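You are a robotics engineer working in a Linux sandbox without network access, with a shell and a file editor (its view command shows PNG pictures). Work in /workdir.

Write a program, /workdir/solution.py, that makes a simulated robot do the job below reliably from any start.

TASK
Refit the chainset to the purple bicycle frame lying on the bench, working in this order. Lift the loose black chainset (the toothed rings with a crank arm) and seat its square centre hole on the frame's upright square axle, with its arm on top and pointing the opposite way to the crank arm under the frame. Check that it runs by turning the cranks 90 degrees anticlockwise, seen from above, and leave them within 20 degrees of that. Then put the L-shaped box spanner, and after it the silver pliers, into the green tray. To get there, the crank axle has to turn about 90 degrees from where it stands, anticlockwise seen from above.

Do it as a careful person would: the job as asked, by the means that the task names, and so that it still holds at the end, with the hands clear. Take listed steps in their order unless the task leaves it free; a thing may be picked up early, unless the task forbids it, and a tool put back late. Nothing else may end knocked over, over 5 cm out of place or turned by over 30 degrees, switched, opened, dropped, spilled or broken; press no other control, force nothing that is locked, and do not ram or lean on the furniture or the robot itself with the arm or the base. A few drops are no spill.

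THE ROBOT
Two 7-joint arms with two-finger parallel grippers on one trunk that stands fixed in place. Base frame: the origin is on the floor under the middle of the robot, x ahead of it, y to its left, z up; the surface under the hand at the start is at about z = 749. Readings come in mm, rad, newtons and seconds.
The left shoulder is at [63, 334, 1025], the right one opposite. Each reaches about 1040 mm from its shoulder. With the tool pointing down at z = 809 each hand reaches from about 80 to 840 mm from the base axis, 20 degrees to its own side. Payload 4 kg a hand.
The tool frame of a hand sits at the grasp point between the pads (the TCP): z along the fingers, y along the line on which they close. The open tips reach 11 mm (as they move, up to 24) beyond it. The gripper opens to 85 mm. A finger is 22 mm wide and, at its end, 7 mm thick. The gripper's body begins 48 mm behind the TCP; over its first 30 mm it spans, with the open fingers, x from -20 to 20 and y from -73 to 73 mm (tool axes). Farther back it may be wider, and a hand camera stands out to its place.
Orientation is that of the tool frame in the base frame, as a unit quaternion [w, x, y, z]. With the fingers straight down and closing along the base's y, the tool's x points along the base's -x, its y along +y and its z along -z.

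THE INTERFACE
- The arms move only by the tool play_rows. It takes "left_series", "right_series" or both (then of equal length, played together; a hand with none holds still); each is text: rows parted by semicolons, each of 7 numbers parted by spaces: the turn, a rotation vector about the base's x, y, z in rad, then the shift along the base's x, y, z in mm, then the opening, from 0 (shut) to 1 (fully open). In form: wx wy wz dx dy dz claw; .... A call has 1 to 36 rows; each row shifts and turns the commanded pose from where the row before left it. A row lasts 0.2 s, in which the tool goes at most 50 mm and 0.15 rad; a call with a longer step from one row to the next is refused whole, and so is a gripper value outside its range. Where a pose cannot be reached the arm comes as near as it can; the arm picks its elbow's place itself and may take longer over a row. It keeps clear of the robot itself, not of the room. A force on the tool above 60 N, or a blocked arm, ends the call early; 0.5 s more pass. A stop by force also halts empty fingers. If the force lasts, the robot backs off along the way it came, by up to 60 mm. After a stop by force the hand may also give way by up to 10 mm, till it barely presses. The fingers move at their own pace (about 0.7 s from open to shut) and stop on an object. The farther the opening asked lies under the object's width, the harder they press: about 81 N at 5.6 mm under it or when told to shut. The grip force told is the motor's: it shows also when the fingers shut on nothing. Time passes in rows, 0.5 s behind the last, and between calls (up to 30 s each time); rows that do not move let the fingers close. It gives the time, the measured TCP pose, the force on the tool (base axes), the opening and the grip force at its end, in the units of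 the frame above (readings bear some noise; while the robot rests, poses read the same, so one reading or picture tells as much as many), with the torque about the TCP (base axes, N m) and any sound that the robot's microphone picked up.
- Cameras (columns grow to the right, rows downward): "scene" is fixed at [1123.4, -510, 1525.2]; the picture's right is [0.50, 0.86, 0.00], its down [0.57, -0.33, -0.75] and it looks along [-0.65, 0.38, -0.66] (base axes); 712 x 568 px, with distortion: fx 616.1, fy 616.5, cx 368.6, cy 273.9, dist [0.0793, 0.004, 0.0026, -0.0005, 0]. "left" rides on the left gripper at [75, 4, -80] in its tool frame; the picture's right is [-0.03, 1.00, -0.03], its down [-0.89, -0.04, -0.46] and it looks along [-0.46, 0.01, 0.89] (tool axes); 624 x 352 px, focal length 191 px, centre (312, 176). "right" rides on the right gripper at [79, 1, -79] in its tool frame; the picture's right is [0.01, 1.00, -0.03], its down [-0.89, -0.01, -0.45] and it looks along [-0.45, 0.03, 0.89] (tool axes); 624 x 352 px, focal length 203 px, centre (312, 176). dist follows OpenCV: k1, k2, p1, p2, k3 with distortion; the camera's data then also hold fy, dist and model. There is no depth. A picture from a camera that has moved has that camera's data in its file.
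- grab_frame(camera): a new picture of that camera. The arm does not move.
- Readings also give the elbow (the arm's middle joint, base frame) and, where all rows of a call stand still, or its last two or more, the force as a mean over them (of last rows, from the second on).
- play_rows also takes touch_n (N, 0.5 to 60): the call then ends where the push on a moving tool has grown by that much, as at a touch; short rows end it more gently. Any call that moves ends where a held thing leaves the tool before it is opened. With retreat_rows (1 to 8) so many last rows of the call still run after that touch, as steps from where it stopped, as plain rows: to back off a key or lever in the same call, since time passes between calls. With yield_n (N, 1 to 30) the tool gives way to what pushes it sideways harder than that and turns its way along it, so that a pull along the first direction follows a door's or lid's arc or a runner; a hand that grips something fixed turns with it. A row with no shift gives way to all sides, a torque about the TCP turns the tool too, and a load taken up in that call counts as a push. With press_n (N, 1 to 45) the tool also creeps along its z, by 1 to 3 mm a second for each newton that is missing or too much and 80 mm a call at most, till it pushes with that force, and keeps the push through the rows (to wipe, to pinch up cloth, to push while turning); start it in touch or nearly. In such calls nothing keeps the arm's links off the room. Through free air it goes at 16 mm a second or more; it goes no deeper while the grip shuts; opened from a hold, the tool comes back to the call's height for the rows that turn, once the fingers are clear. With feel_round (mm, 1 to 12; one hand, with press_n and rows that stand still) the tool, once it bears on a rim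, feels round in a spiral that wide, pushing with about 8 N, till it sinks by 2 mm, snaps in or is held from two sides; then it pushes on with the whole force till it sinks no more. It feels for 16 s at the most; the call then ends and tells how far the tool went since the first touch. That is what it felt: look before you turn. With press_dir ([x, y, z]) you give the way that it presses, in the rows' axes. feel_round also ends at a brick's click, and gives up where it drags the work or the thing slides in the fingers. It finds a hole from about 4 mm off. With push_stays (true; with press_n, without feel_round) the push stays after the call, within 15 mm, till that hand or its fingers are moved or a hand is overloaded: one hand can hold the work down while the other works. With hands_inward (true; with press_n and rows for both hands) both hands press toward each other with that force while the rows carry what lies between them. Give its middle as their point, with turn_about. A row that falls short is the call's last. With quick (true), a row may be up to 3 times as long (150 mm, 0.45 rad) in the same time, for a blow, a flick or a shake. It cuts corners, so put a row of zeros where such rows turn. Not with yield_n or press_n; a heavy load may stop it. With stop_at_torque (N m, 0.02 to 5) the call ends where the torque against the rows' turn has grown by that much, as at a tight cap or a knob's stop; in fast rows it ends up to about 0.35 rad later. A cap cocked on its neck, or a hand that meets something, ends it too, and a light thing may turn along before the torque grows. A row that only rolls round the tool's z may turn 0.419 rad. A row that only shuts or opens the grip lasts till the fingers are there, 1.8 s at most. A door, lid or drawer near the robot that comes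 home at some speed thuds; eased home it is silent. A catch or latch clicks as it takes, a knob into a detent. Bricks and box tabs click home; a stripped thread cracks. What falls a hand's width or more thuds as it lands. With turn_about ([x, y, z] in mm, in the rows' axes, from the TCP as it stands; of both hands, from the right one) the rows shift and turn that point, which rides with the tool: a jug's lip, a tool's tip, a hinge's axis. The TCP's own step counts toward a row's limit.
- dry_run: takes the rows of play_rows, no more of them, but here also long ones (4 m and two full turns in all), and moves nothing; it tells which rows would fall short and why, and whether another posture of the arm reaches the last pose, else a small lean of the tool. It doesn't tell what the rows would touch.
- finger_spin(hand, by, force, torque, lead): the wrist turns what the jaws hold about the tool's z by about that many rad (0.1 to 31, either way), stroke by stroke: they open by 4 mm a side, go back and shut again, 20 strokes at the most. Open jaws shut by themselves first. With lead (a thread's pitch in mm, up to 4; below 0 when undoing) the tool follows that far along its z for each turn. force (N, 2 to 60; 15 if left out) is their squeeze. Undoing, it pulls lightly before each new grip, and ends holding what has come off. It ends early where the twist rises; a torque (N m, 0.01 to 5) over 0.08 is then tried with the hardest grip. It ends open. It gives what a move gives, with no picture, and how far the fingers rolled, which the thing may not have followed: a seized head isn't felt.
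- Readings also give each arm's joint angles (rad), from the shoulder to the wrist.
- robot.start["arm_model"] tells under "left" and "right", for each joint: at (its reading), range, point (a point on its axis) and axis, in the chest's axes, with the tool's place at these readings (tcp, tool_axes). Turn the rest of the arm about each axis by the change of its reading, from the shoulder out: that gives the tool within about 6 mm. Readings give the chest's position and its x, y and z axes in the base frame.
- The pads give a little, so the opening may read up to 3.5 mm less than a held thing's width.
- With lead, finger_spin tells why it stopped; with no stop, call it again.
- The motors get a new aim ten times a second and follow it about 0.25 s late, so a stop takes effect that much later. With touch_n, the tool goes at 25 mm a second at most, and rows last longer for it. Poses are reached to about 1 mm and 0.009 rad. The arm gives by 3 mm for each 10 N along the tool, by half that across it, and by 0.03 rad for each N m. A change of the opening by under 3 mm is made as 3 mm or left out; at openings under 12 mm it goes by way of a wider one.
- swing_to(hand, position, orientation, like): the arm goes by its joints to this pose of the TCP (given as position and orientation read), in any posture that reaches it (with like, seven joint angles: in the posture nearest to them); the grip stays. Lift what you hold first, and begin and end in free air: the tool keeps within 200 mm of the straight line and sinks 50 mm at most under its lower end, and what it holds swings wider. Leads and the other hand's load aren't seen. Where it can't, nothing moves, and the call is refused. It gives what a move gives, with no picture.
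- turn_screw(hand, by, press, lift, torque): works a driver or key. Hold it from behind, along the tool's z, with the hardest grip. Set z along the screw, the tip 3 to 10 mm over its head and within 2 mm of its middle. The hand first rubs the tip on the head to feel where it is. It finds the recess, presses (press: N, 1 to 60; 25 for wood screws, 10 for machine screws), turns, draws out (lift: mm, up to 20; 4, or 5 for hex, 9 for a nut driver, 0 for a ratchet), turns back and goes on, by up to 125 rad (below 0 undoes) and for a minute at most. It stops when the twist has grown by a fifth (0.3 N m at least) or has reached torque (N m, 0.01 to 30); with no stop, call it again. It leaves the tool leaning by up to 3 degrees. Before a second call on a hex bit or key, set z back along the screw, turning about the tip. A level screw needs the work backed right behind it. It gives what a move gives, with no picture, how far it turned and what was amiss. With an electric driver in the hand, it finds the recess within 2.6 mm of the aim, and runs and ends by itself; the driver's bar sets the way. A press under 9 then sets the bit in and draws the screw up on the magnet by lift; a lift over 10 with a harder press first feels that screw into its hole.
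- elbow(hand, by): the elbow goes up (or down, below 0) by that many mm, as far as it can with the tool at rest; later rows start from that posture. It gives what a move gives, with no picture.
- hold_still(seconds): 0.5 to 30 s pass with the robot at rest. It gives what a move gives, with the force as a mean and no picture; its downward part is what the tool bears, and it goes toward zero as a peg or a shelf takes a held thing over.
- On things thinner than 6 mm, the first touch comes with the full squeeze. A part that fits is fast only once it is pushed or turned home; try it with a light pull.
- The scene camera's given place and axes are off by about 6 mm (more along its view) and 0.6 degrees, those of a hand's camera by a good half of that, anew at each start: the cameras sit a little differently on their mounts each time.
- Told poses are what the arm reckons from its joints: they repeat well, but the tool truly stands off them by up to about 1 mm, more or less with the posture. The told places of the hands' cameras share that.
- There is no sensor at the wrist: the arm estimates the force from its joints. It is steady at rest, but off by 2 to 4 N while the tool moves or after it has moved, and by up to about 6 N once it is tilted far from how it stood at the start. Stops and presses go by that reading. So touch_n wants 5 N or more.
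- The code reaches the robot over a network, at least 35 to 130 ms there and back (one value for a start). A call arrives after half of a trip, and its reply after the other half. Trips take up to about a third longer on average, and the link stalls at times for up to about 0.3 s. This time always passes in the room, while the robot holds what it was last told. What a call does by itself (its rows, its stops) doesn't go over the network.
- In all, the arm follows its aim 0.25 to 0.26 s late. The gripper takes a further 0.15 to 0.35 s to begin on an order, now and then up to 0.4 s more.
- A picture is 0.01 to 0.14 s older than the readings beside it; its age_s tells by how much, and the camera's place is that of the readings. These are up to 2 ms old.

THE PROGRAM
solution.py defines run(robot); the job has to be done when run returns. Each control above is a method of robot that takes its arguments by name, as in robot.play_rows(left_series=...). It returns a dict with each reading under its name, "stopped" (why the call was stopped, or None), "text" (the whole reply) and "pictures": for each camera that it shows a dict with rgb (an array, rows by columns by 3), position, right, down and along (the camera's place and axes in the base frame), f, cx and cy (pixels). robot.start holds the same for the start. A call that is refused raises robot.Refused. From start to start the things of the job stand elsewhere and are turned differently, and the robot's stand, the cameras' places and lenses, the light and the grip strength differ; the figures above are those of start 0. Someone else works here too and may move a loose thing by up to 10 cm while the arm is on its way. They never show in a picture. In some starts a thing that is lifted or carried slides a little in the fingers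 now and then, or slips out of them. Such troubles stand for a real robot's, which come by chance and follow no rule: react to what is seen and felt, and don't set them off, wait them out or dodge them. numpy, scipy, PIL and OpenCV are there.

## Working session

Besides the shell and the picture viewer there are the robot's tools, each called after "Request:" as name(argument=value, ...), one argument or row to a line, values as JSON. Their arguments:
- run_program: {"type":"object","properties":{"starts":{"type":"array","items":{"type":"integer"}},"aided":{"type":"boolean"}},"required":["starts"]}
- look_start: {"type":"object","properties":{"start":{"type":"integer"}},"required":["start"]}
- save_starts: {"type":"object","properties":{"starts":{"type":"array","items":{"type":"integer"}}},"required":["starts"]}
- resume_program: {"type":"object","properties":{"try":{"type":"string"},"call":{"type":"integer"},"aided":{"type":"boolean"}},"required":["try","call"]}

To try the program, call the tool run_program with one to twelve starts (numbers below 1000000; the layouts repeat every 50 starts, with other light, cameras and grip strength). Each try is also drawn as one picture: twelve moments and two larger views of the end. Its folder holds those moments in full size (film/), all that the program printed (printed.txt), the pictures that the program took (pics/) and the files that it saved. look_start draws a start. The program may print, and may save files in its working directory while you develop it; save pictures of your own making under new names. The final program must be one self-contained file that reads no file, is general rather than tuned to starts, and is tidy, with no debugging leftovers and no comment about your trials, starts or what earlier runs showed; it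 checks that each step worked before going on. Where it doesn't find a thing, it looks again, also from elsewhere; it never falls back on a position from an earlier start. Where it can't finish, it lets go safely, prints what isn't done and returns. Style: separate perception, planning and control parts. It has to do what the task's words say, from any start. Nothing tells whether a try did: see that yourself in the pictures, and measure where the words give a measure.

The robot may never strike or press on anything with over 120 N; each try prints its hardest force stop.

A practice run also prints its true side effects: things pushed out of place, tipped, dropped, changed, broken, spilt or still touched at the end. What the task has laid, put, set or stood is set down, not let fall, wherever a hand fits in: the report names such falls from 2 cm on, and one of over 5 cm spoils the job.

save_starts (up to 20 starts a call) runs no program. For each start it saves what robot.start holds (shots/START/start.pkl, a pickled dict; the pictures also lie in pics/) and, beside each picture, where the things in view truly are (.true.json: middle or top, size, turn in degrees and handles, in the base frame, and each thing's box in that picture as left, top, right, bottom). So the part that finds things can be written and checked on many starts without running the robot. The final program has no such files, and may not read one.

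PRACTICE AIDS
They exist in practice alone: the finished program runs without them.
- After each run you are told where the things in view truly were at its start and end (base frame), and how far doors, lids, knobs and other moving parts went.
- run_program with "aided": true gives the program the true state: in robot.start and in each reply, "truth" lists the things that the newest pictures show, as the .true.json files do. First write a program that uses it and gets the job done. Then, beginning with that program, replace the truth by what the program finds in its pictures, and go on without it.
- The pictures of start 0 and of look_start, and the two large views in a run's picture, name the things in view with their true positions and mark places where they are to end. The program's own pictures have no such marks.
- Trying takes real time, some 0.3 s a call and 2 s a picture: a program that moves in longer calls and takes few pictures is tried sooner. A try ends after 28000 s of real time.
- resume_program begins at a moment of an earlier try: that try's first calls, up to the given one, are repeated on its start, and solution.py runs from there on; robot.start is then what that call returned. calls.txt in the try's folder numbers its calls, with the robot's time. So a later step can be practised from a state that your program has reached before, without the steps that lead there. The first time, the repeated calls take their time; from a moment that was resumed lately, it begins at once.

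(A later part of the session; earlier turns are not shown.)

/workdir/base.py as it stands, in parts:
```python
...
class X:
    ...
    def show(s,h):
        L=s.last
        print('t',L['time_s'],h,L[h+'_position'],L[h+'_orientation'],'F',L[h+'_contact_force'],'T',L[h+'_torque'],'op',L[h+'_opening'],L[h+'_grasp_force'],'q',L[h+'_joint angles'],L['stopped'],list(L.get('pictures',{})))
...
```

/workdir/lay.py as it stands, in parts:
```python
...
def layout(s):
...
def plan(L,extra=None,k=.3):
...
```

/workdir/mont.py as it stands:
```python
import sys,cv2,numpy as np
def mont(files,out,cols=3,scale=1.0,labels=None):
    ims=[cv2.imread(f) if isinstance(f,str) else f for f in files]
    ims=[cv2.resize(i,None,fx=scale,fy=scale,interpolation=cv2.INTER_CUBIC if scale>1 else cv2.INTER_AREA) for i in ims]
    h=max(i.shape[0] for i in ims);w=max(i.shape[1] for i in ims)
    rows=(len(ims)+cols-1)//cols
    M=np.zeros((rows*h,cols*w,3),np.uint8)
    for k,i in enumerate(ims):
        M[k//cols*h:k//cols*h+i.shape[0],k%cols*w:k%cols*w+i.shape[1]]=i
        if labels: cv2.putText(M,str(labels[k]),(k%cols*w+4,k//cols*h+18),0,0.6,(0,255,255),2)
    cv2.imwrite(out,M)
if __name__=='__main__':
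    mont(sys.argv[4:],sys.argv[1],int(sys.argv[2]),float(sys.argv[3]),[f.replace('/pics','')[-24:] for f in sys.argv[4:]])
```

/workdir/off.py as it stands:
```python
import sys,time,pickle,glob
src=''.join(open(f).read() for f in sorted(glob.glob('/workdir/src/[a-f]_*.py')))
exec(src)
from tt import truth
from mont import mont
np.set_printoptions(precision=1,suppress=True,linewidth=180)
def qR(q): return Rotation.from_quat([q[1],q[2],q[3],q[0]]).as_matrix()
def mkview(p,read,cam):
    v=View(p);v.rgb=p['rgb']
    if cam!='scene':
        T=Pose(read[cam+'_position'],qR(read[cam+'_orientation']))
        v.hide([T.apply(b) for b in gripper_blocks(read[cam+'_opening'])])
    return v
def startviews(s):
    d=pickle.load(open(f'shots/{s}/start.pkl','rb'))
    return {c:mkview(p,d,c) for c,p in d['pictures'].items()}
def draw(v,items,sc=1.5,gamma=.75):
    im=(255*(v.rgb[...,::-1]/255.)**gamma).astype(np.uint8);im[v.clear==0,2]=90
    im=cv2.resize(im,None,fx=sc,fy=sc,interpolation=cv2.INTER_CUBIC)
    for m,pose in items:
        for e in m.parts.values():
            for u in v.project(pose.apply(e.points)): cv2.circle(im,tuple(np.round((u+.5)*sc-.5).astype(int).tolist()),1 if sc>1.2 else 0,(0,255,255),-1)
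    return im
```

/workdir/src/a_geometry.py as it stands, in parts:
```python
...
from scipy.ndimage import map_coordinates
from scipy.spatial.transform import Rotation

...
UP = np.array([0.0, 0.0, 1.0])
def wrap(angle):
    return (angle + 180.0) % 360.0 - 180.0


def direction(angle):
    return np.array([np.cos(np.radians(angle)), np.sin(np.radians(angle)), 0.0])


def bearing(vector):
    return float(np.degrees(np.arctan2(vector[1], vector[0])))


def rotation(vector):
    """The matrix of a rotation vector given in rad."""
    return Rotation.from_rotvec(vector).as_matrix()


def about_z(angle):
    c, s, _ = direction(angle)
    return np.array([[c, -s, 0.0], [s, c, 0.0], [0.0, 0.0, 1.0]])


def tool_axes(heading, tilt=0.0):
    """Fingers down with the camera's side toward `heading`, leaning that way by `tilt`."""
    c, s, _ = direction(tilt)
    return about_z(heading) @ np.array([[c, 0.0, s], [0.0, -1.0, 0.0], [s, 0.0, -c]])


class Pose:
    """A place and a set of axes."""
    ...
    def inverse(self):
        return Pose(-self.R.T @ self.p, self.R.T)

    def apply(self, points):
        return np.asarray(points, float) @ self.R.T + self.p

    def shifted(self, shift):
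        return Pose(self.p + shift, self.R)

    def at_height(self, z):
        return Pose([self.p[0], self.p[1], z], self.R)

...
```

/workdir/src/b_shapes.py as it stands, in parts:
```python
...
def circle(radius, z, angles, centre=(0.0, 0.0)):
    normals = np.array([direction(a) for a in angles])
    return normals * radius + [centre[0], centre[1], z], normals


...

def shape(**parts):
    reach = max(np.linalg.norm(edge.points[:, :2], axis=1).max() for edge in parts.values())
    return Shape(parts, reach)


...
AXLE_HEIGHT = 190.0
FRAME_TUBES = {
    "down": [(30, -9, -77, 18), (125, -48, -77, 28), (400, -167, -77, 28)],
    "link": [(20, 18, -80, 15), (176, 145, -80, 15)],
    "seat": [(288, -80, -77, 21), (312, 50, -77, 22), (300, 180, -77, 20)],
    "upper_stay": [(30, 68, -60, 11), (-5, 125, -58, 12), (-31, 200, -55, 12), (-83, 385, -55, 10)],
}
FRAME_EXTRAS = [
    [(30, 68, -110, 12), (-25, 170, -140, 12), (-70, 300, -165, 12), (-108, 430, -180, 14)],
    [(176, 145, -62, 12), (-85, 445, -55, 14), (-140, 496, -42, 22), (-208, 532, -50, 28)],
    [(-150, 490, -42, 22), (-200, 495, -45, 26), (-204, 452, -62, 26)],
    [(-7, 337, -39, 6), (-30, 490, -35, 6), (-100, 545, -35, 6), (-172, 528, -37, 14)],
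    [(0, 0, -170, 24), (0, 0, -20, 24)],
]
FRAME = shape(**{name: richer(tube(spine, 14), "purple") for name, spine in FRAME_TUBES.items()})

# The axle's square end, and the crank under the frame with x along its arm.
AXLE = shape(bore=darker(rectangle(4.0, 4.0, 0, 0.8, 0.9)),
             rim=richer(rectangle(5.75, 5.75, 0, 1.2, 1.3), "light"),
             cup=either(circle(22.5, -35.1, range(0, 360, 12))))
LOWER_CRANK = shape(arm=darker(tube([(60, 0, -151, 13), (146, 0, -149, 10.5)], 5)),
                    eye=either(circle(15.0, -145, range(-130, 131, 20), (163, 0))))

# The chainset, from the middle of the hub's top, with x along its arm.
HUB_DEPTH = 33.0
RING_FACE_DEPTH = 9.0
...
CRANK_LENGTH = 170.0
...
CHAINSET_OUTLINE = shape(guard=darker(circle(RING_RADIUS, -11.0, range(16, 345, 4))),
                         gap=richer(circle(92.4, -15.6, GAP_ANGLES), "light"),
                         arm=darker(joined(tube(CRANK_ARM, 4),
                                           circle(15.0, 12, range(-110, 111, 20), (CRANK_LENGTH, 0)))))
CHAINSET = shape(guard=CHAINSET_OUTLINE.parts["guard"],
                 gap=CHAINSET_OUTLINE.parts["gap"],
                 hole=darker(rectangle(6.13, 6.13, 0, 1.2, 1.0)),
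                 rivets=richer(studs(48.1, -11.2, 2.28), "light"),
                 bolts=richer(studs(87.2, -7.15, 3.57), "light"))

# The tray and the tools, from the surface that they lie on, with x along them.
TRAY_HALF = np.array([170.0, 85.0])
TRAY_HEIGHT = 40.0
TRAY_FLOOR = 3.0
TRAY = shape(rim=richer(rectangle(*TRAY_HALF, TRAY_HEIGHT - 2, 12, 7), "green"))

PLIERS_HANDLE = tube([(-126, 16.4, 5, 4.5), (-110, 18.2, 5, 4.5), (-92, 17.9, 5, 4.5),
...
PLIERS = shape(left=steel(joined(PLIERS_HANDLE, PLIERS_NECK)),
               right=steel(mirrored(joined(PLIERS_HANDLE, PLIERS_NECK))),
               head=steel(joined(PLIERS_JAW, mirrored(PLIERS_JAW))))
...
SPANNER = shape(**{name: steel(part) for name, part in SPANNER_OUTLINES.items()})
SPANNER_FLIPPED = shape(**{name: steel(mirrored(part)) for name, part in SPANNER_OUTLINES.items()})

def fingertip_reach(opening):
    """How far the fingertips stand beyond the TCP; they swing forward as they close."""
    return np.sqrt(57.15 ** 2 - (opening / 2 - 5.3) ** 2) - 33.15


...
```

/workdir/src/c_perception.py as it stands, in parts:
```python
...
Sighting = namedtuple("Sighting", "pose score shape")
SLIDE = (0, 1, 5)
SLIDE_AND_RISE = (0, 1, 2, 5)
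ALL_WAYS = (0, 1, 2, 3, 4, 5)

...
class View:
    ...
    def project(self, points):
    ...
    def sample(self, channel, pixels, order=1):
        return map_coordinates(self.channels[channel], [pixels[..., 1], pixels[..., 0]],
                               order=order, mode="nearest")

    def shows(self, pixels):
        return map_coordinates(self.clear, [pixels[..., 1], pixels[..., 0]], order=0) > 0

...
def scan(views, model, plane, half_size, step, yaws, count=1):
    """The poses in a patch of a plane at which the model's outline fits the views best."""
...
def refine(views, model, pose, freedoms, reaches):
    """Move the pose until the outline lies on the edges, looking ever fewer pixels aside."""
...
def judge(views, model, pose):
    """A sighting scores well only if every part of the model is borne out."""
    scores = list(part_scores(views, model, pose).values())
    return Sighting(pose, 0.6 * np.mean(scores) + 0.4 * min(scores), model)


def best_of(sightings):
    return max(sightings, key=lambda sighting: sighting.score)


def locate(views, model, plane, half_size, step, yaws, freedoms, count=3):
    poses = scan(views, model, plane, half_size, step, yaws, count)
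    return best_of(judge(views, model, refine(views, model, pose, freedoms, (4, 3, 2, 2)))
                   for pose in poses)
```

```bash
cd /workdir && python - <<'E'
p='src/b_shapes.py';s=open(p).read()
s=s.replace('''def shape(**parts):''','''def balls(*spines):
    """Spheres, as rows of (x, y, z, radius), that fill tubes with these spines."""
    return np.vstack([np.linspace(a, b, 2 + int(np.linalg.norm(np.subtract(a, b)) / 14))
                      for spine in spines for a, b in zip(spine, spine[1:])])


def placed(spheres, pose):
    return np.c_[pose.apply(spheres[:, :3]), spheres[:, 3]]


def shape(**parts):''')
s=s.replace('''for name, spine in FRAME_TUBES.items()})
''','''for name, spine in FRAME_TUBES.items()})
FRAME_BODY = balls(*FRAME_TUBES.values(), *FRAME_EXTRAS)
''')
s=s.replace('''(163, 0))))
''','''(163, 0))))
LOWER_CRANK_BODY = balls([(0, 0, -158, 18), (163, 0, -153, 15)])
''')
s=s.replace('''-7.15, 3.57), "light"))
''','''-7.15, 3.57), "light"))
CHAINSET_BODY = balls([(0, 0, -15, 18), (CRANK_LENGTH, 0, 5, 16)],
                      [(*(91 * direction(a))[:2], -15, 11) for a in range(0, 361, 15)],
                      [(*(55 * direction(a))[:2], -20, 14) for a in range(0, 361, 30)])
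''')
s=s.replace('''TRAY_FLOOR = 3.0
''','''TRAY_FLOOR = 3.0
TRAY_WALL = 6.0
''')
s=s.replace('''

def fingertip_reach''','''
# `grip` is where along the tool the fingers take it, `width` how thick it is there.
Tool = namedtuple("Tool", "name shapes grip width")
BOX_SPANNER = Tool("box spanner", (SPANNER, SPANNER_FLIPPED), 0.0, 19.0)
SILVER_PLIERS = Tool("pliers", (PLIERS,), -20.0, 16.0)


def tool_body(model):
    points = np.vstack([edge.points for edge in model.parts.values()])[::3]
    return np.c_[points, np.full(len(points), 4.0)]


# The hand, a little open, in the tool frame: fingers, wrist, camera and the camera's bracket.
FINGERTIPS = np.array([(0, 23, 10, 12), (0, -23, 10, 12)], float)
HAND_BODY = np.vstack([FINGERTIPS] + [
    [(0, side * 26, -12, 14), (0, side * 38, -38, 22), (0, side * 42, -66, 26),
     (55, side * 25, -170, 28)] for side in (1, -1)] + [
    [(0, 0, z, 47) for z in range(-95, -320, -30)], [(70, 0, -85, 25), (50, 0, -120, 25)]])


def fingertip_reach''')
open(p,'w').write(s)
E
cat >> src/c_perception.py <<'E'
def locate_anywhere(view, model, height, step, yaws, freedoms, count=3):
    """Search all of the bench that the arms can reach and that the view may show."""
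    middle = np.clip(view.origin[1], -250.0, 250.0)
    return locate([view], model, Pose([560.0, middle, height]), (360, 560), step, yaws, freedoms, count)


def credible(sighting, least):
    return sighting if sighting.score >= least else None


def see_frame(view):
    height = BENCH_GUESS + AXLE_HEIGHT
    return credible(locate_anywhere(view, FRAME, height, 4, range(0, 360, 2), SLIDE, 2), 0.3)


def see_axle(views, frame):
    """The top of the axle, turned so that x is the flat that faces along the lower crank."""
    square = best_of(locate(views, AXLE, frame.shifted(rise * UP), (24, 24), 0.7, range(0, 90, 5),
                            SLIDE_AND_RISE, 1) for rise in range(-18, 19, 6))
    crank = locate(views, LOWER_CRANK, square.pose, (2, 2), 2, range(0, 360, 1), (5,), 1)
    quarters = round(wrap(crank.pose.yaw - square.pose.yaw) / 90)
    pose = square.pose @ Pose([0, 0, 0], about_z(90 * quarters))
    return credible(Sighting(pose, min(square.score, crank.score), AXLE), 0.45)


def see_chainset(view, heights):
    return credible(best_of(locate_anywhere(view, CHAINSET_OUTLINE, height, 3, range(0, 360, 4),
                                            SLIDE_AND_RISE, 1) for height in heights), 0.5)


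def see_chainset_closely(view, expected):
    """The chainset's pose to a fraction of a millimetre, from just above its hub."""
    def settle(pose):
        pose = refine([view], CHAINSET_OUTLINE, pose, ALL_WAYS, (8, 6, 4, 3))
        turned = [pose @ Pose([0, 0, 0], about_z(angle)) for angle in range(-24, 25, 2)]
        pose = best_of(judge([view], CHAINSET, trial) for trial in turned).pose
        return judge([view], CHAINSET, refine([view], CHAINSET, pose, ALL_WAYS, (4, 3, 2, 2, 1.5)))

    sighting = judge([view], CHAINSET, refine([view], CHAINSET, expected, ALL_WAYS, (8, 6, 4, 3, 2, 2, 1.5)))
    if sighting.score < 0.7:
        starts = [scan([view], CHAINSET_OUTLINE, expected.shifted(rise * UP), (60, 60), 2,
                       range(-24, 25, 8))[0] for rise in (-10, 0, 10)]
        sighting = best_of([sighting] + [settle(pose) for pose in [expected] + starts])
    return credible(sighting, 0.5)


def see_tray(view, bench):
    return credible(locate_anywhere(view, TRAY, bench, 3, range(0, 180, 2), SLIDE, 1), 0.5)


def see_tray_again(view, known):
    """The tray where it was, unless the view plainly shows it elsewhere."""
    same = judge([view], TRAY, refine([view], TRAY, known, SLIDE, (8, 5, 3, 2)))
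    moved = locate([view], TRAY, known, (120, 120), 3, range(-40, 41, 2), SLIDE, 1)
    return credible(moved if moved.score > same.score + 0.08 else same, 0.4)


def see_tool(view, tool, bench):
    return credible(best_of(locate_anywhere(view, model, bench, 2, range(0, 360, 3), SLIDE, 4)
                            for model in tool.shapes), 0.68)


def see_tool_closely(view, model, expected):
    return credible(locate([view], model, expected, (110, 110), 2, range(-45, 46, 3), SLIDE_AND_RISE, 2), 0.55)


def clutter(view, points):
    """How far the bench at these points strays from one even colour; inf if it isn't in view."""
    pixels = view.project(points)
    if not view.shows(pixels).all():
        return np.inf
    return np.ptp(view.sample("cool", pixels)) + 0.2 * np.ptp(view.sample("light", pixels))


E
sed -i 's/^ALL_WAYS = (0, 1, 2, 3, 4, 5)$/ALL_WAYS = (0, 1, 2, 3, 4, 5)\nBENCH_GUESS = 749.0/' src/c_perception.py
cat > src/d_planning.py <<'E'
# ======================================================================================
# Planning
# ======================================================================================

SHOULDERS = {"left": np.array([60.0, 330.0, 1025.0]), "right": np.array([60.0, -330.0, 1025.0])}
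HAND_LENGTH = 310.0
WRIST_NEAREST, WRIST_FARTHEST = 275.0, 720.0
TWIST_LIMIT = 150.0
LEAST_CLEARANCE, AMPLE_CLEARANCE = 10.0, 35.0
HOVER = 90.0


def wrist_offset(side, pose):
    return pose.p - HAND_LENGTH * pose.R[:, 2] - SHOULDERS[side]


def wrist_twist(side, pose):
    return wrap(pose.yaw - bearing(wrist_offset(side, pose)))


def reaches(side, *poses):
    return all(WRIST_NEAREST <= np.linalg.norm(wrist_offset(side, pose)) <= WRIST_FARTHEST
               and abs(wrist_twist(side, pose)) <= TWIST_LIMIT for pose in poses)


def drawn_in(side, pose):
    """The pose, moved level toward the shoulder as far as it takes to reach it."""
    offset = wrist_offset(side, pose)
    excess = np.hypot(*offset[:2]) - np.sqrt(WRIST_FARTHEST ** 2 - offset[2] ** 2)
    return pose.shifted(-max(excess, 0.0) * direction(bearing(offset)))


def interpolate(side, waypoints, pace):
    """Poses at most `pace` apart through the waypoints, turning the way that the wrist can."""
    poses = [waypoints[0]]
    for start, goal in zip(waypoints, waypoints[1:]):
        swing = wrap(bearing(wrist_offset(side, goal)) - bearing(wrist_offset(side, start)))
        turn = swing + wrist_twist(side, goal) - wrist_twist(side, start)
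        lean = Rotation.from_matrix(about_z(-turn) @ goal.R @ start.R.T).as_rotvec()
        angle = abs(np.radians(turn)) + np.linalg.norm(lean)
        count = int(np.ceil(max(np.linalg.norm(goal.p - start.p) / pace, angle / 0.14)))
        poses += [Pose(start.p + t * (goal.p - start.p), about_z(t * turn) @ rotation(t * lean) @ start.R)
                  for t in np.linspace(0, 1, count + 1)[1:]]
    return poses


def clearance(body, pose, obstacles):
    gaps = cdist(pose.apply(body[:, :3]), obstacles[:, :3]) - obstacles[:, 3] - body[:, 3:]
    return gaps.min()


def descent_clearance(body, pose, obstacles):
    return min(clearance(body, pose.shifted(rise * UP), obstacles) for rise in np.linspace(0, HOVER, 5))


def plan_route(side, start, goal, body, obstacles, heights):
    """Waypoints up, across and down, at the first of the heights at which there is room."""
    best_room, best_route = -np.inf, None
    at_ends = min(clearance(body, pose, obstacles) for pose in (start, goal))
    for height in heights:
        height = max(height, start.p[2], goal.p[2])
        rise, fall = (drawn_in(side, pose.at_height(height)) for pose in (start, goal))
        tightest = min(interpolate(side, [rise, fall], 20), key=lambda pose: clearance(body, pose, obstacles))
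        for detour in (0, 40, 80, 120, 160):
            route = [rise, tightest.shifted([-detour, 0, 0]), fall, goal] if detour else [rise, fall, goal]
            if detour and not reaches(side, route[1]):
                continue
            room = min(clearance(body, pose, obstacles) for pose in interpolate(side, [start] + route, 20))
            if room >= min(AMPLE_CLEARANCE, at_ends - 2):
                return route
            if room > best_room:
                best_room, best_route = room, route
    return best_route if best_room >= min(LEAST_CLEARANCE, at_ends - 5) else None


def turned_about(pose, centre, angle):
    return Pose(centre + about_z(angle) @ (pose.p - centre), about_z(angle) @ pose.R)


def hub_grip(skew, tilt):
    """The hand in the chainset's frame, leaning over the arm with the pads' corners on the hub."""
    axes = tool_axes(180 + skew, tilt)
    corner = axes @ [-11.0, 0.0, fingertip_reach(HUB_WIDTH)]
    return Pose(-corner - (RING_FACE_DEPTH - 2.5) * UP, axes)


def plan_hub_grip(side, chainset_poses):
    """The least leaning grip with which the arm can hold the chainset in all these poses."""
    options = sorted(itertools.product(range(-10, 41, 5), range(30, 46, 3)),
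                     key=lambda option: abs(option[0] - 15) + 3 * option[1])
    grips = (hub_grip(*option) for option in options)
    return next((grip for grip in grips if reaches(side, *[pose @ grip for pose in chainset_poses])), None)


def tool_grips(tool):
    """The hand in the tool's frame, with the fingertips just off the bench, either way round."""
    height = fingertip_reach(tool.width) + 1.5
    return [Pose([tool.grip, 0, height], tool_axes(heading)) for heading in (0, 180)]


def loaded_hand(load, grip):
    return np.vstack([HAND_BODY, placed(load, grip.inverse())])


def crowding(room):
    return max(AMPLE_CLEARANCE - room, 0.0) ** 2 / 5 if room >= LEAST_CLEARANCE else np.inf


def plan_tray_place(side, load, grip, tray, obstacles, contents):
    """The cost and pose of the best place in the tray: clear of its walls, the frame and other tools."""
    footprint = np.vstack([load, placed(FINGERTIPS, grip)])
    options = []
    for yaw in (0, 180, 12, -12, 168, -168, 25, -25, 155, -155):
        turned = placed(footprint, Pose([0, 0, 0], about_z(yaw)))
        low = (turned[:, 3:] - turned[:, :2]).max(axis=0) - TRAY_HALF + TRAY_WALL
        high = TRAY_HALF - TRAY_WALL - (turned[:, 3:] + turned[:, :2]).max(axis=0)
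        for spot in itertools.product(range(-90, 91, 9), range(-48, 49, 4)):
            margin = min(*(spot - low), *(high - spot))
            place = tray @ Pose([*spot, TRAY_FLOOR], about_z(yaw))
            if margin < 8 or not reaches(side, place @ grip, place.shifted(HOVER * UP) @ grip):
                continue
            cost = 2 * max(16 - margin, 0) + 0.1 * abs(spot[0]) + 0.3 * abs(wrap(2 * yaw))
            if contents is None:
                cost += 0.6 * min(spot[1] - low[1], high[1] - spot[1])
            else:
                cost += 4 * np.clip(10 - clearance(footprint, place, contents), 0, 12)
                cost += 10 * max(4 - clearance(FINGERTIPS, place @ grip, contents), 0)
            options.append((cost, place))

    body, best = loaded_hand(load, grip), (np.inf, None)
    for cost, place in sorted(options, key=lambda option: option[0]):
        if cost >= best[0]:
            break
        cost += crowding(descent_clearance(body, place @ grip, obstacles))
        best = (cost, place) if cost < best[0] else best
    return best


def possible_picks(tool, pose, obstacles):
    """The cost, hand and grip of each way to take a tool where it lies."""
    picks = []
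    for side, grip in itertools.product(SHOULDERS, tool_grips(tool)):
        if reaches(side, pose @ grip, pose.shifted(HOVER * UP) @ grip):
            cost = crowding(descent_clearance(HAND_BODY, pose @ grip, obstacles))
            picks.append((cost + 0.03 * abs(wrist_twist(side, pose @ grip)), side, grip))
    return sorted((pick for pick in picks if pick[0] < np.inf), key=lambda pick: pick[0])


def handover_places(side, grip, tool, load, corners, obstacles):
    """Places that both hands reach, between three corners that are known to be on the bench."""
    for a, b, yaw in itertools.product(np.arange(0.1, 0.9, 0.04), np.arange(0.04, 0.5, 0.06), range(0, 360, 45)):
        place = Pose(corners[0] + a * (corners[1] - corners[0]) + b * (corners[2] - corners[0]), about_z(yaw))
        if (a + b < 1 and reaches(side, place @ grip, place.shifted(HOVER * UP) @ grip)
                and any(other != side and cost < 5 for cost, other, _ in possible_picks(tool, place, obstacles))
                and descent_clearance(loaded_hand(load, grip), place @ grip, obstacles) > AMPLE_CLEARANCE):
            yield place


E
sed -i 's/^HUB_DEPTH = 33.0/HUB_WIDTH = 36.0\nHUB_DEPTH = 33.0/' src/b_shapes.py
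sed -i 's/^from scipy.spatial.transform import Rotation/from scipy.spatial.distance import cdist\nfrom scipy.spatial.transform import Rotation/' src/a_geometry.py
cat > t4.py <<'E'
from lay import *
ims=[]
for s in range(40):
    L=layout(s);t0=time.time()
    cs=Pose(L['frame'].p,about_z(L['crank']+175+92))
    ob=np.vstack([placed(FRAME_BODY,L['frame']),placed(CHAINSET_BODY,cs)])
    contents=None;out=[];shown=[]
    seat=Pose(L['frame'].p,about_z(L['crank']+175))
    g=plan_hub_grip('left',[L['chainset'],L['chainset'].shifted(70*UP),seat.shifted(70*UP),cs.shifted(70*UP)])
    out.append(('hub',round(wrap(g.yaw-180)),round(g.slope)) if g else None)
    for tool,n in((BOX_SPANNER,'spanner'),(SILVER_PLIERS,'pliers')):
        load=tool_body(tool.shapes[0]);res=[]
        for c,side,grip in possible_picks(tool,L[n],ob):
            c2,pl=plan_tray_place(side,load,grip,L['tray'],ob,contents);res.append((c+c2,side,grip,pl))
        best=min(res,key=lambda r:r[0])
        alt=min([(*plan_tray_place('left',load,g,L['tray'],ob,contents),g) for g in tool_grips(tool)],key=lambda r:r[0])
        out.append((n,best[1],round(best[0],0),'alt',round(alt[0])))
        if best[0]>alt[0]+40:
            out.append(('relay',len(list(handover_places(best[1],best[2],tool,load,[L[n].p,L['tray'].p,L['frame'].at_height(L['bench']).p],ob)))))
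            best=(alt[0],'left',alt[2],alt[1])
        out.append(round(descent_clearance(loaded_hand(load,best[2]),best[3]@best[2],ob)))
        contents=placed(load,best[3]);L[n]=best[3];shown.append(best[3]@best[2])
    print(s,out,round(time.time()-t0,1))
    def ex(im,px):
        for h in shown:
            for b in placed(FINGERTIPS,h):cv2.circle(im,px(b),3,(0,0,0),1)
    im=plan(L,ex,.4)[20:330,:250];cv2.putText(im,str(s),(5,20),0,.7,(0,0,0),2);ims.append(im)
mont(ims,'v/m.png',8,1)
E
python t4.py | sed 's/np.float64//g'
```

```text
0 [('hub', 15, 30), ('spanner', 'left', (11.0), 'alt', 10), 110, ('pliers', 'right', (16.0), 'alt', 1), 129] 1.0
1 [('hub', 15, 30), ('spanner', 'left', (12.0), 'alt', 11), 42, ('pliers', 'right', inf, 'alt', 67), ('relay', 386), 48] 1.5
2 [('hub', 20, 30), ('spanner', 'left', (11.0), 'alt', 10), 43, ('pliers', 'right', inf, 'alt', 1), ('relay', 218), 58] 1.5
3 [('hub', 15, 30), ('spanner', 'right', (12.0), 'alt', 10), 53, ('pliers', 'right', (7.0), 'alt', 1), 49] 0.9
4 [('hub', 15, 30), ('spanner', 'left', (13.0), 'alt', 11), 37, ('pliers', 'right', (94.0), 'alt', 16), ('relay', 136), 47] 1.4
5 [('hub', 15, 30), ('spanner', 'left', (11.0), 'alt', 10), 84, ('pliers', 'right', (73.0), 'alt', 1), ('relay', 124), 77] 1.4
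6 [('hub', 15, 30), ('spanner', 'left', (48.0), 'alt', 47), 26, ('pliers', 'right', inf, 'alt', 103), ('relay', 256), 28] 3.6
7 [('hub', 15, 30), ('spanner', 'left', (11.0), 'alt', 10), 36, ('pliers', 'left', (32.0), 'alt', 30), 30] 1.3
8 [('hub', 15, 30), ('spanner', 'left', (11.0), 'alt', 10), 39, ('pliers', 'right', inf, 'alt', 15), ('relay', 284), 70] 1.4
9 [('hub', 15, 30), ('spanner', 'left', (11.0), 'alt', 10), 42, ('pliers', 'right', (14.0), 'alt', 3), 36] 0.7
10 [('hub', 15, 30), ('spanner', 'left', (12.0), 'alt', 11), 38, ('pliers', 'right', (70.0), 'alt', 15), ('relay', 161), 40] 1.3
11 [('hub', 15, 30), ('spanner', 'left', (11.0), 'alt', 10), 69, ('pliers', 'right', (8.0), 'alt', 2), 78] 0.8
12 [('hub', 15, 30), ('spanner', 'left', (11.0), 'alt', 10), 45, ('pliers', 'right', inf, 'alt', 14), ('relay', 17), 38] 1.3
13 [('hub', 15, 30), ('spanner', 'left', (11.0), 'alt', 10), 93, ('pliers', 'right', (2.0), 'alt', 1), 37] 0.9
14 [('hub', 15, 30), ('spanner', 'right', (13.0), 'alt', 11), 33, ('pliers', 'right', (9.0), 'alt', 8), 29] 1.1
15 [('hub', 15, 30), ('spanner', 'left', (10.0), 'alt', 10), 82, ('pliers', 'right', (71.0), 'alt', 1), ('relay', 201), 78] 1.5
16 [('hub', 15, 30), ('spanner', 'left', (12.0), 'alt', 11), 35, ('pliers', 'right', inf, 'alt', 15), ('relay', 327), 43] 1.5
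17 [('hub', 15, 30), ('spanner', 'left', (11.0), 'alt', 10), 54, ('pliers', 'right', (78.0), 'alt', 1), ('relay', 106), 52] 1.3
18 [('hub', 20, 30), ('spanner', 'right', (17.0), 'alt', 13), 37, ('pliers', 'right', (81.0), 'alt', 93), 35] 1.1
19 [('hub', 15, 30), ('spanner', 'left', (21.0), 'alt', 20), 30, ('pliers', 'right', inf, 'alt', 50), ('relay', 385), 27] 1.8
20 [('hub', 25, 30), ('spanner', 'left', (14.0), 'alt', 13), 39, ('pliers', 'right', (88.0), 'alt', 17), ('relay', 100), 40] 1.5
21 [('hub', 40, 30), ('spanner', 'left', (15.0), 'alt', 12), 35, ('pliers', 'right', inf, 'alt', 72), ('relay', 77), 39] 1.3
22 [('hub', 15, 30), ('spanner', 'right', (27.0), 'alt', 33), 28, ('pliers', 'right', (127.0), 'alt', 87), 22] 2.2
23 [('hub', 15, 30), ('spanner', 'left', (16.0), 'alt', 15), 36, ('pliers', 'right', (17.0), 'alt', 16), 35] 0.8
24 [('hub', 20, 33), ('spanner', 'left', (12.0), 'alt', 10), 46, ('pliers', 'right', inf, 'alt', 71), ('relay', 145), 66] 1.4
25 [('hub', 15, 30), ('spanner', 'left', (12.0), 'alt', 11), 35, ('pliers', 'right', inf, 'alt', 67), ('relay', 120), 49] 1.4
26 [('hub', 15, 30), ('spanner', 'left', (13.0), 'alt', 10), 34, ('pliers', 'right', inf, 'alt', 72), ('relay', 115), 45] 1.4
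27 [('hub', 15, 30), ('spanner', 'left', (23.0), 'alt', 19), 38, ('pliers', 'right', inf, 'alt', 27), ('relay', 190), 28] 2.0
28 [('hub', 25, 30), ('spanner', 'left', (17.0), 'alt', 13), 34, ('pliers', 'right', (79.0), 'alt', 72), 41] 1.4
29 [('hub', 20, 30), ('spanner', 'left', (12.0), 'alt', 10), 52, ('pliers', 'right', (74.0), 'alt', 67), 76] 0.9
30 [('hub', 15, 30), ('spanner', 'left', (10.0), 'alt', 10), 55, ('pliers', 'right', (136.0), 'alt', 14), ('relay', 301), 79] 1.6
31 [('hub', 35, 33), ('spanner', 'left', (11.0), 'alt', 10), 94, ('pliers', 'right', (83.0), 'alt', 1), ('relay', 341), 87] 1.8
32 [('hub', 15, 30), ('spanner', 'left', (11.0), 'alt', 10), 75, ('pliers', 'right', inf, 'alt', 1), ('relay', 108), 49] 1.4
33 [('hub', 20, 30), ('spanner', 'left', (11.0), 'alt', 10), 82, ('pliers', 'left', (11.0), 'alt', 9), 29] 1.1
34 [('hub', 15, 30), ('spanner', 'left', (23.0), 'alt', 22), 32, ('pliers', 'right', inf, 'alt', 47), ('relay', 296), 26] 1.8
35 [('hub', 15, 30), ('spanner', 'left', (18.0), 'alt', 15), 35, ('pliers', 'right', (86.0), 'alt', 77), 29] 1.4
36 [('hub', 25, 30), ('spanner', 'left', (13.0), 'alt', 10), 36, ('pliers', 'right', inf, 'alt', 68), ('relay', 310), 54] 1.5
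37 [('hub', 15, 30), ('spanner', 'left', (11.0), 'alt', 10), 123, ('pliers', 'right', (214.0), 'alt', 1), ('relay', 357), 124] 1.7
38 [('hub', 15, 30), ('spanner', 'left', (10.0), 'alt', 10), 46, ('pliers', 'right', (4.0), 'alt', 1), 89] 0.8
39 [('hub', 25, 30), ('spanner', 'left', (14.0), 'alt', 12), 34, ('pliers', 'right', inf, 'alt', 69), ('relay', 112), 47] 1.5
```

View /workdir/v/m.png

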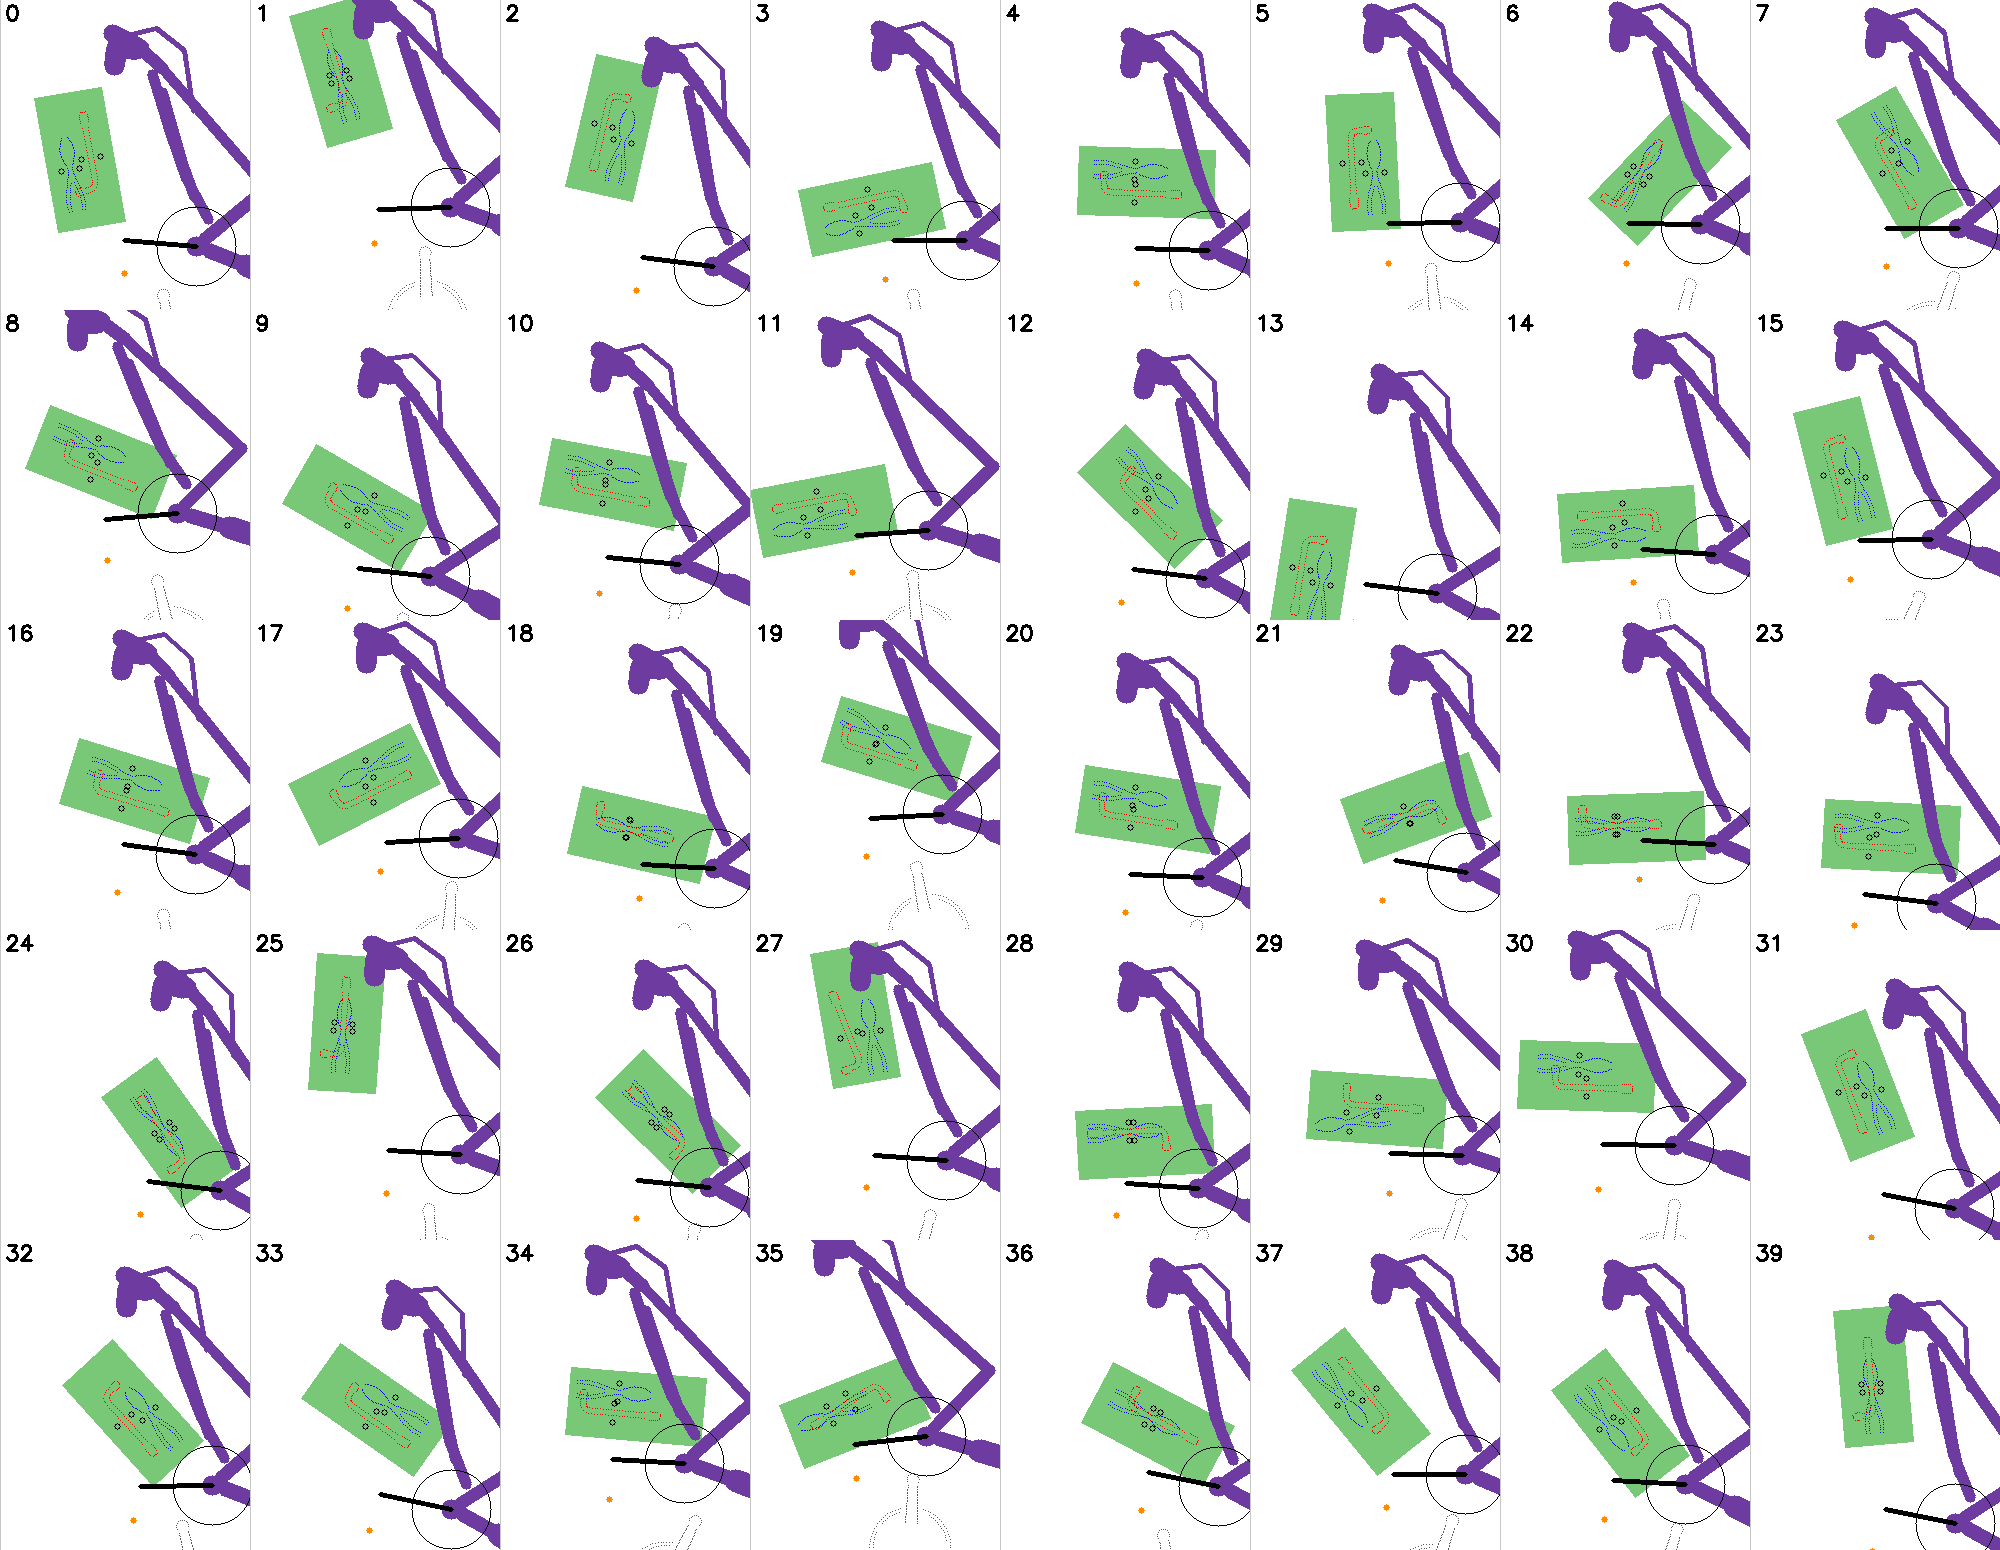

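```bash
cd /workdir && cat e3.py; python - <<'E'
import pickle,cv2
from mont import mont
S=pickle.load(open('runs/006_start0/shots.pkl','rb'))
print([s['tag'] for s in S])
mont([S[3]['rgb'][100:352,180:450,::-1].copy(),S[-1]['rgb'][100:352,180:450,::-1].copy()],'v/m.png',2,3.4)
E
```

```text
def run(robot):
    x=X(robot)
    def still(h,k=2): return x.rows(h,[[0]*6+[x.claw[h]]]*k)
    x.move('right',[330,-400,1100],toolR(200,0))
    c=things(robot.start)['chainset']
    for phi,tilt,lean,s in CONF:
        a=np.radians(c['yaw']+174.7);d=np.array([np.cos(a),np.sin(a),0])
        hub=np.array(c['handles'][0])-124.3*d;hub[2]=830.
        print('==== CONF',phi,tilt,lean,s,c)
        if c['tilt']>2: break
        R=Rot.from_rotvec(-d*np.radians(lean)).as_matrix()@toolR(np.degrees(a)+180+phi,tilt)
        if s<100:
            g=hub+d*s-(R[:,2]*22.6-R[:,0]*11)
            x.move('left',g+[0,0,60],R,claw=0.62);still('left',1)
            x.snap('left','above')
            x.move('left',g+[0,0,3],R)
            r=x.move('left',g+[0,0,-25],R,step=2,touch_n=6)
            x.rows('left',[[0,0,0,0,0,2.5,.62]])
        else:
            g=hub+d*s+[0,0,8]-R[:,2]*5
            x.move('left',g+[0,0,60],R,claw=0.62);still('left',1)
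            x.snap('left','above')
            x.move('left',g-R[:,2]*30,R)
            x.move('left',g,R,step=4,touch_n=7)
        x.claw['left']=0;still('left',2);x.snap('left','shut')
        x.rows('left',[[0,0,0,0,0,5,0]]*3+[[0]*7]*2);x.snap('left','lift')
        x.rows('left',[[0,0,0,0,0,30,0],[0,0,0,0,0,-30,0],[0,0,0,-30,0,0,0],[0,0,0,30,0,0,0]]+[[0]*7]*4);x.snap('left','shake')
        r=x.rows('left',[[0,0,0,0,0,-3,0]]*5)
        x.claw['left']=.62;still('left',2)
        x.rows('left',[[0,0,0,0,0,20,.62]]*4)
        c=things(x.snap('left','after')).get('chainset',c)
    x.save()
['axle', 'axle', 'axle', 'shut', 'over', 'over', 'over', 'down', 'down', 'down', 'down', 'down', 'down', 'down', 'down', 'down', 'press', 'press', 'press', '', 'turned', '', 'end']
```

View /workdir/v/m.png

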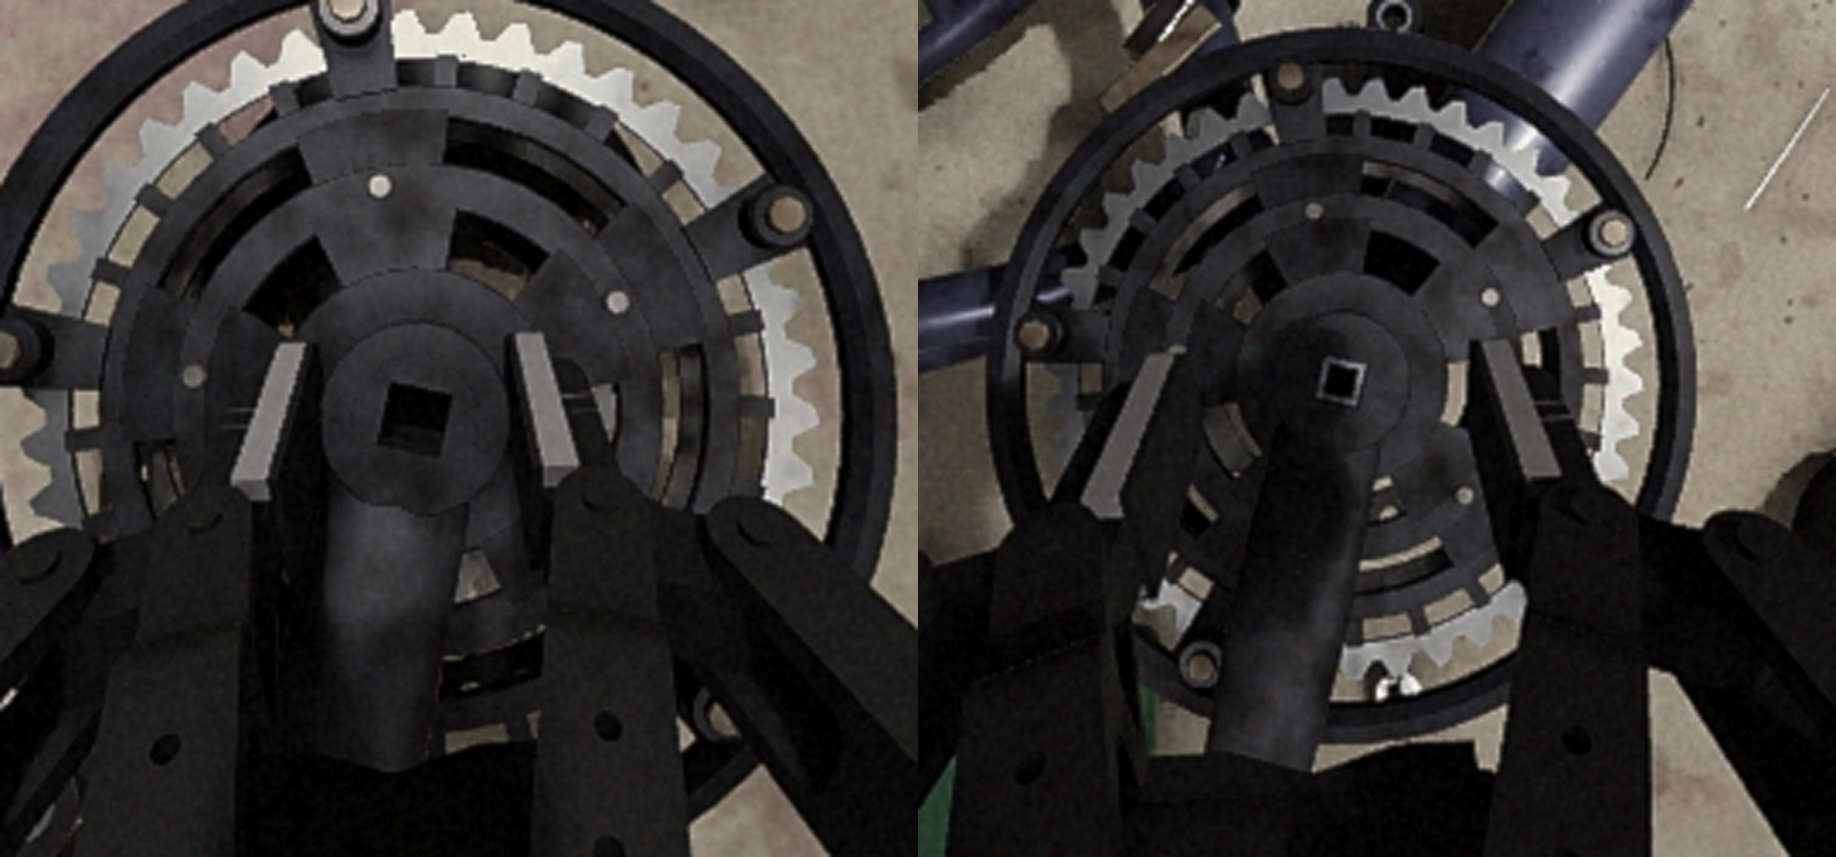

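```bash
cd /workdir && grep -h "^CONF" runs/00[45]_start0/solution.py; grep "CONF\| op 3[0-9]" runs/005_start0/printed.txt | cut -c1-150 | head -40
```

```text
CONF=[(0,30,0,0),(20,30,0,0),(35,30,0,0),(0,30,0,32),(0,30,0,128),(0,30,15,128)]
==== CONF 0 30 0 0 {'name': 'chainset', 'centre': [628.0, -167.0, 823.0], 'size': [287.0, 196.0, 51.0], 'yaw': -75.0, 'tilt': 0, 'foot_top_z': [797.0,
t 13.8 left [637.2, -203.5, 846.5] [0.167, 0.738, -0.624, 0.197] F [-2.4, 0.3, 0.6] T [0.09, -0.32, -0.01] op 35.7 78.9 q [0.63, 1.093, 0.086, 0.813, 
t 15.4 left [635.0, -202.2, 852.0] [0.169, 0.739, -0.624, 0.191] F [0.3, 1.0, -9.6] T [-0.23, 0.17, -0.12] op 35.7 78.6 q [0.632, 1.087, 0.087, 0.806,
t 18.6 left [636.9, -203.9, 862.2] [0.168, 0.738, -0.624, 0.195] F [0.2, 0.9, -8.8] T [-0.33, -0.02, -0.23] op 35.7 78.8 q [0.628, 1.079, 0.075, 0.792
t 21.1 left [637.1, -203.0, 847.2] [0.168, 0.737, -0.624, 0.197] F [0.8, 1.0, -9.2] T [-0.25, 0.02, -0.06] op 35.7 78.9 q [0.623, 1.091, 0.065, 0.813,
==== CONF 20 30 0 0 {'name': 'chainset', 'centre': [628.0, -167.0, 823.0], 'size': [287.0, 196.0, 51.0], 'yaw': -75.0, 'tilt': 0, 'foot_top_z': [797.0
t 33.6 left [636.1, -203.7, 846.2] [0.13, 0.835, -0.485, 0.226] F [0.5, 3.0, 0.5] T [-0.3, 0.55, -0.34] op 36.8 78.1 q [0.75, 1.005, 0.185, 1.021, -0.
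t 35.3 left [634.8, -203.2, 850.7] [0.129, 0.836, -0.486, 0.221] F [-0.3, 2.3, -10.4] T [-0.24, -0.14, -0.25] op 36.8 77.5 q [0.75, 1.0, 0.188, 1.011,
t 38.4 left [636.8, -204.5, 862.6] [0.131, 0.834, -0.486, 0.225] F [-2.0, 1.4, -9.0] T [-0.33, -0.12, -0.11] op 36.8 78.1 q [0.747, 0.99, 0.182, 1.0, 
t 40.1 left [635.7, -203.9, 847.4] [0.131, 0.835, -0.486, 0.224] F [-0.1, 2.9, -8.6] T [-0.26, 0.01, -0.13] op 36.8 78.0 q [0.744, 1.005, 0.169, 1.018
==== CONF 35 30 0 0 {'name': 'chainset', 'centre': [628.0, -167.0, 823.0], 'size': [287.0, 196.0, 51.0], 'yaw': -75.0, 'tilt': 0, 'foot_top_z': [797.0
t 51.7 left [636.0, -204.2, 846.9] [0.096, 0.89, -0.375, 0.24] F [2.0, -0.4, -0.6] T [-0.14, -0.09, -0.21] op 35.9 80.7 q [0.88, 0.995, 0.326, 1.066, 
t 54.1 left [635.6, -204.5, 861.5] [0.099, 0.89, -0.375, 0.239] F [0.8, 1.2, -9.1] T [-0.17, 0.08, -0.32] op 35.9 80.8 q [0.878, 0.977, 0.332, 1.054, 
t 56.4 left [635.1, -203.8, 861.2] [0.099, 0.891, -0.374, 0.238] F [1.6, 1.1, -8.8] T [-0.11, 0.06, -0.18] op 35.9 81.0 q [0.874, 0.976, 0.321, 1.054,
t 58.1 left [635.5, -203.8, 847.4] [0.099, 0.891, -0.374, 0.238] F [1.0, 1.3, -8.9] T [-0.07, 0.02, -0.1] op 35.9 80.8 q [0.869, 0.991, 0.309, 1.065, 
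==== CONF 0 30 0 32 {'name': 'chainset', 'centre': [628.0, -167.0, 823.0], 'size': [287.0, 196.0, 51.0], 'yaw': -75.0, 'tilt': 0, 'foot_top_z': [797.0
t 70.4 left [631.6, -172.7, 847.0] [0.165, 0.74, -0.622, 0.197] F [-0.7, 1.7, 0.2] T [-0.23, -0.34, -0.29] op 30.9 80.9 q [0.564, 1.031, -0.014, 0.953
t 72.9 left [631.2, -172.6, 861.4] [0.165, 0.739, -0.623, 0.194] F [0.0, 1.6, -8.6] T [0.06, 0.08, -0.06] op 30.9 80.1 q [0.567, 1.016, -0.009, 0.934,
t 75.2 left [631.2, -172.8, 861.9] [0.166, 0.739, -0.623, 0.196] F [0.8, 1.1, -8.9] T [-0.08, 0.23, -0.14] op 30.4 80.4 q [0.56, 1.014, -0.024, 0.939,
t 76.8 left [632.3, -173.4, 850.0] [0.167, 0.738, -0.622, 0.203] F [-1.4, 2.5, -4.5] T [-0.22, -0.27, 0.0] op 30.4 81.0 q [0.553, 1.023, -0.038, 0.965
==== CONF 0 30 0 128 {'name': 'chainset', 'centre': [628.0, -170.0, 823.0], 'size': [287.0, 196.0, 51.0], 'yaw': -73.0, 'tilt': 0, 'foot_top_z': [797.
==== CONF 0 30 15 128 {'name': 'chainset', 'centre': [628.0, -170.0, 823.0], 'size': [287.0, 196.0, 51.0], 'yaw': -73.0, 'tilt': 0, 'foot_top_z': [797
```

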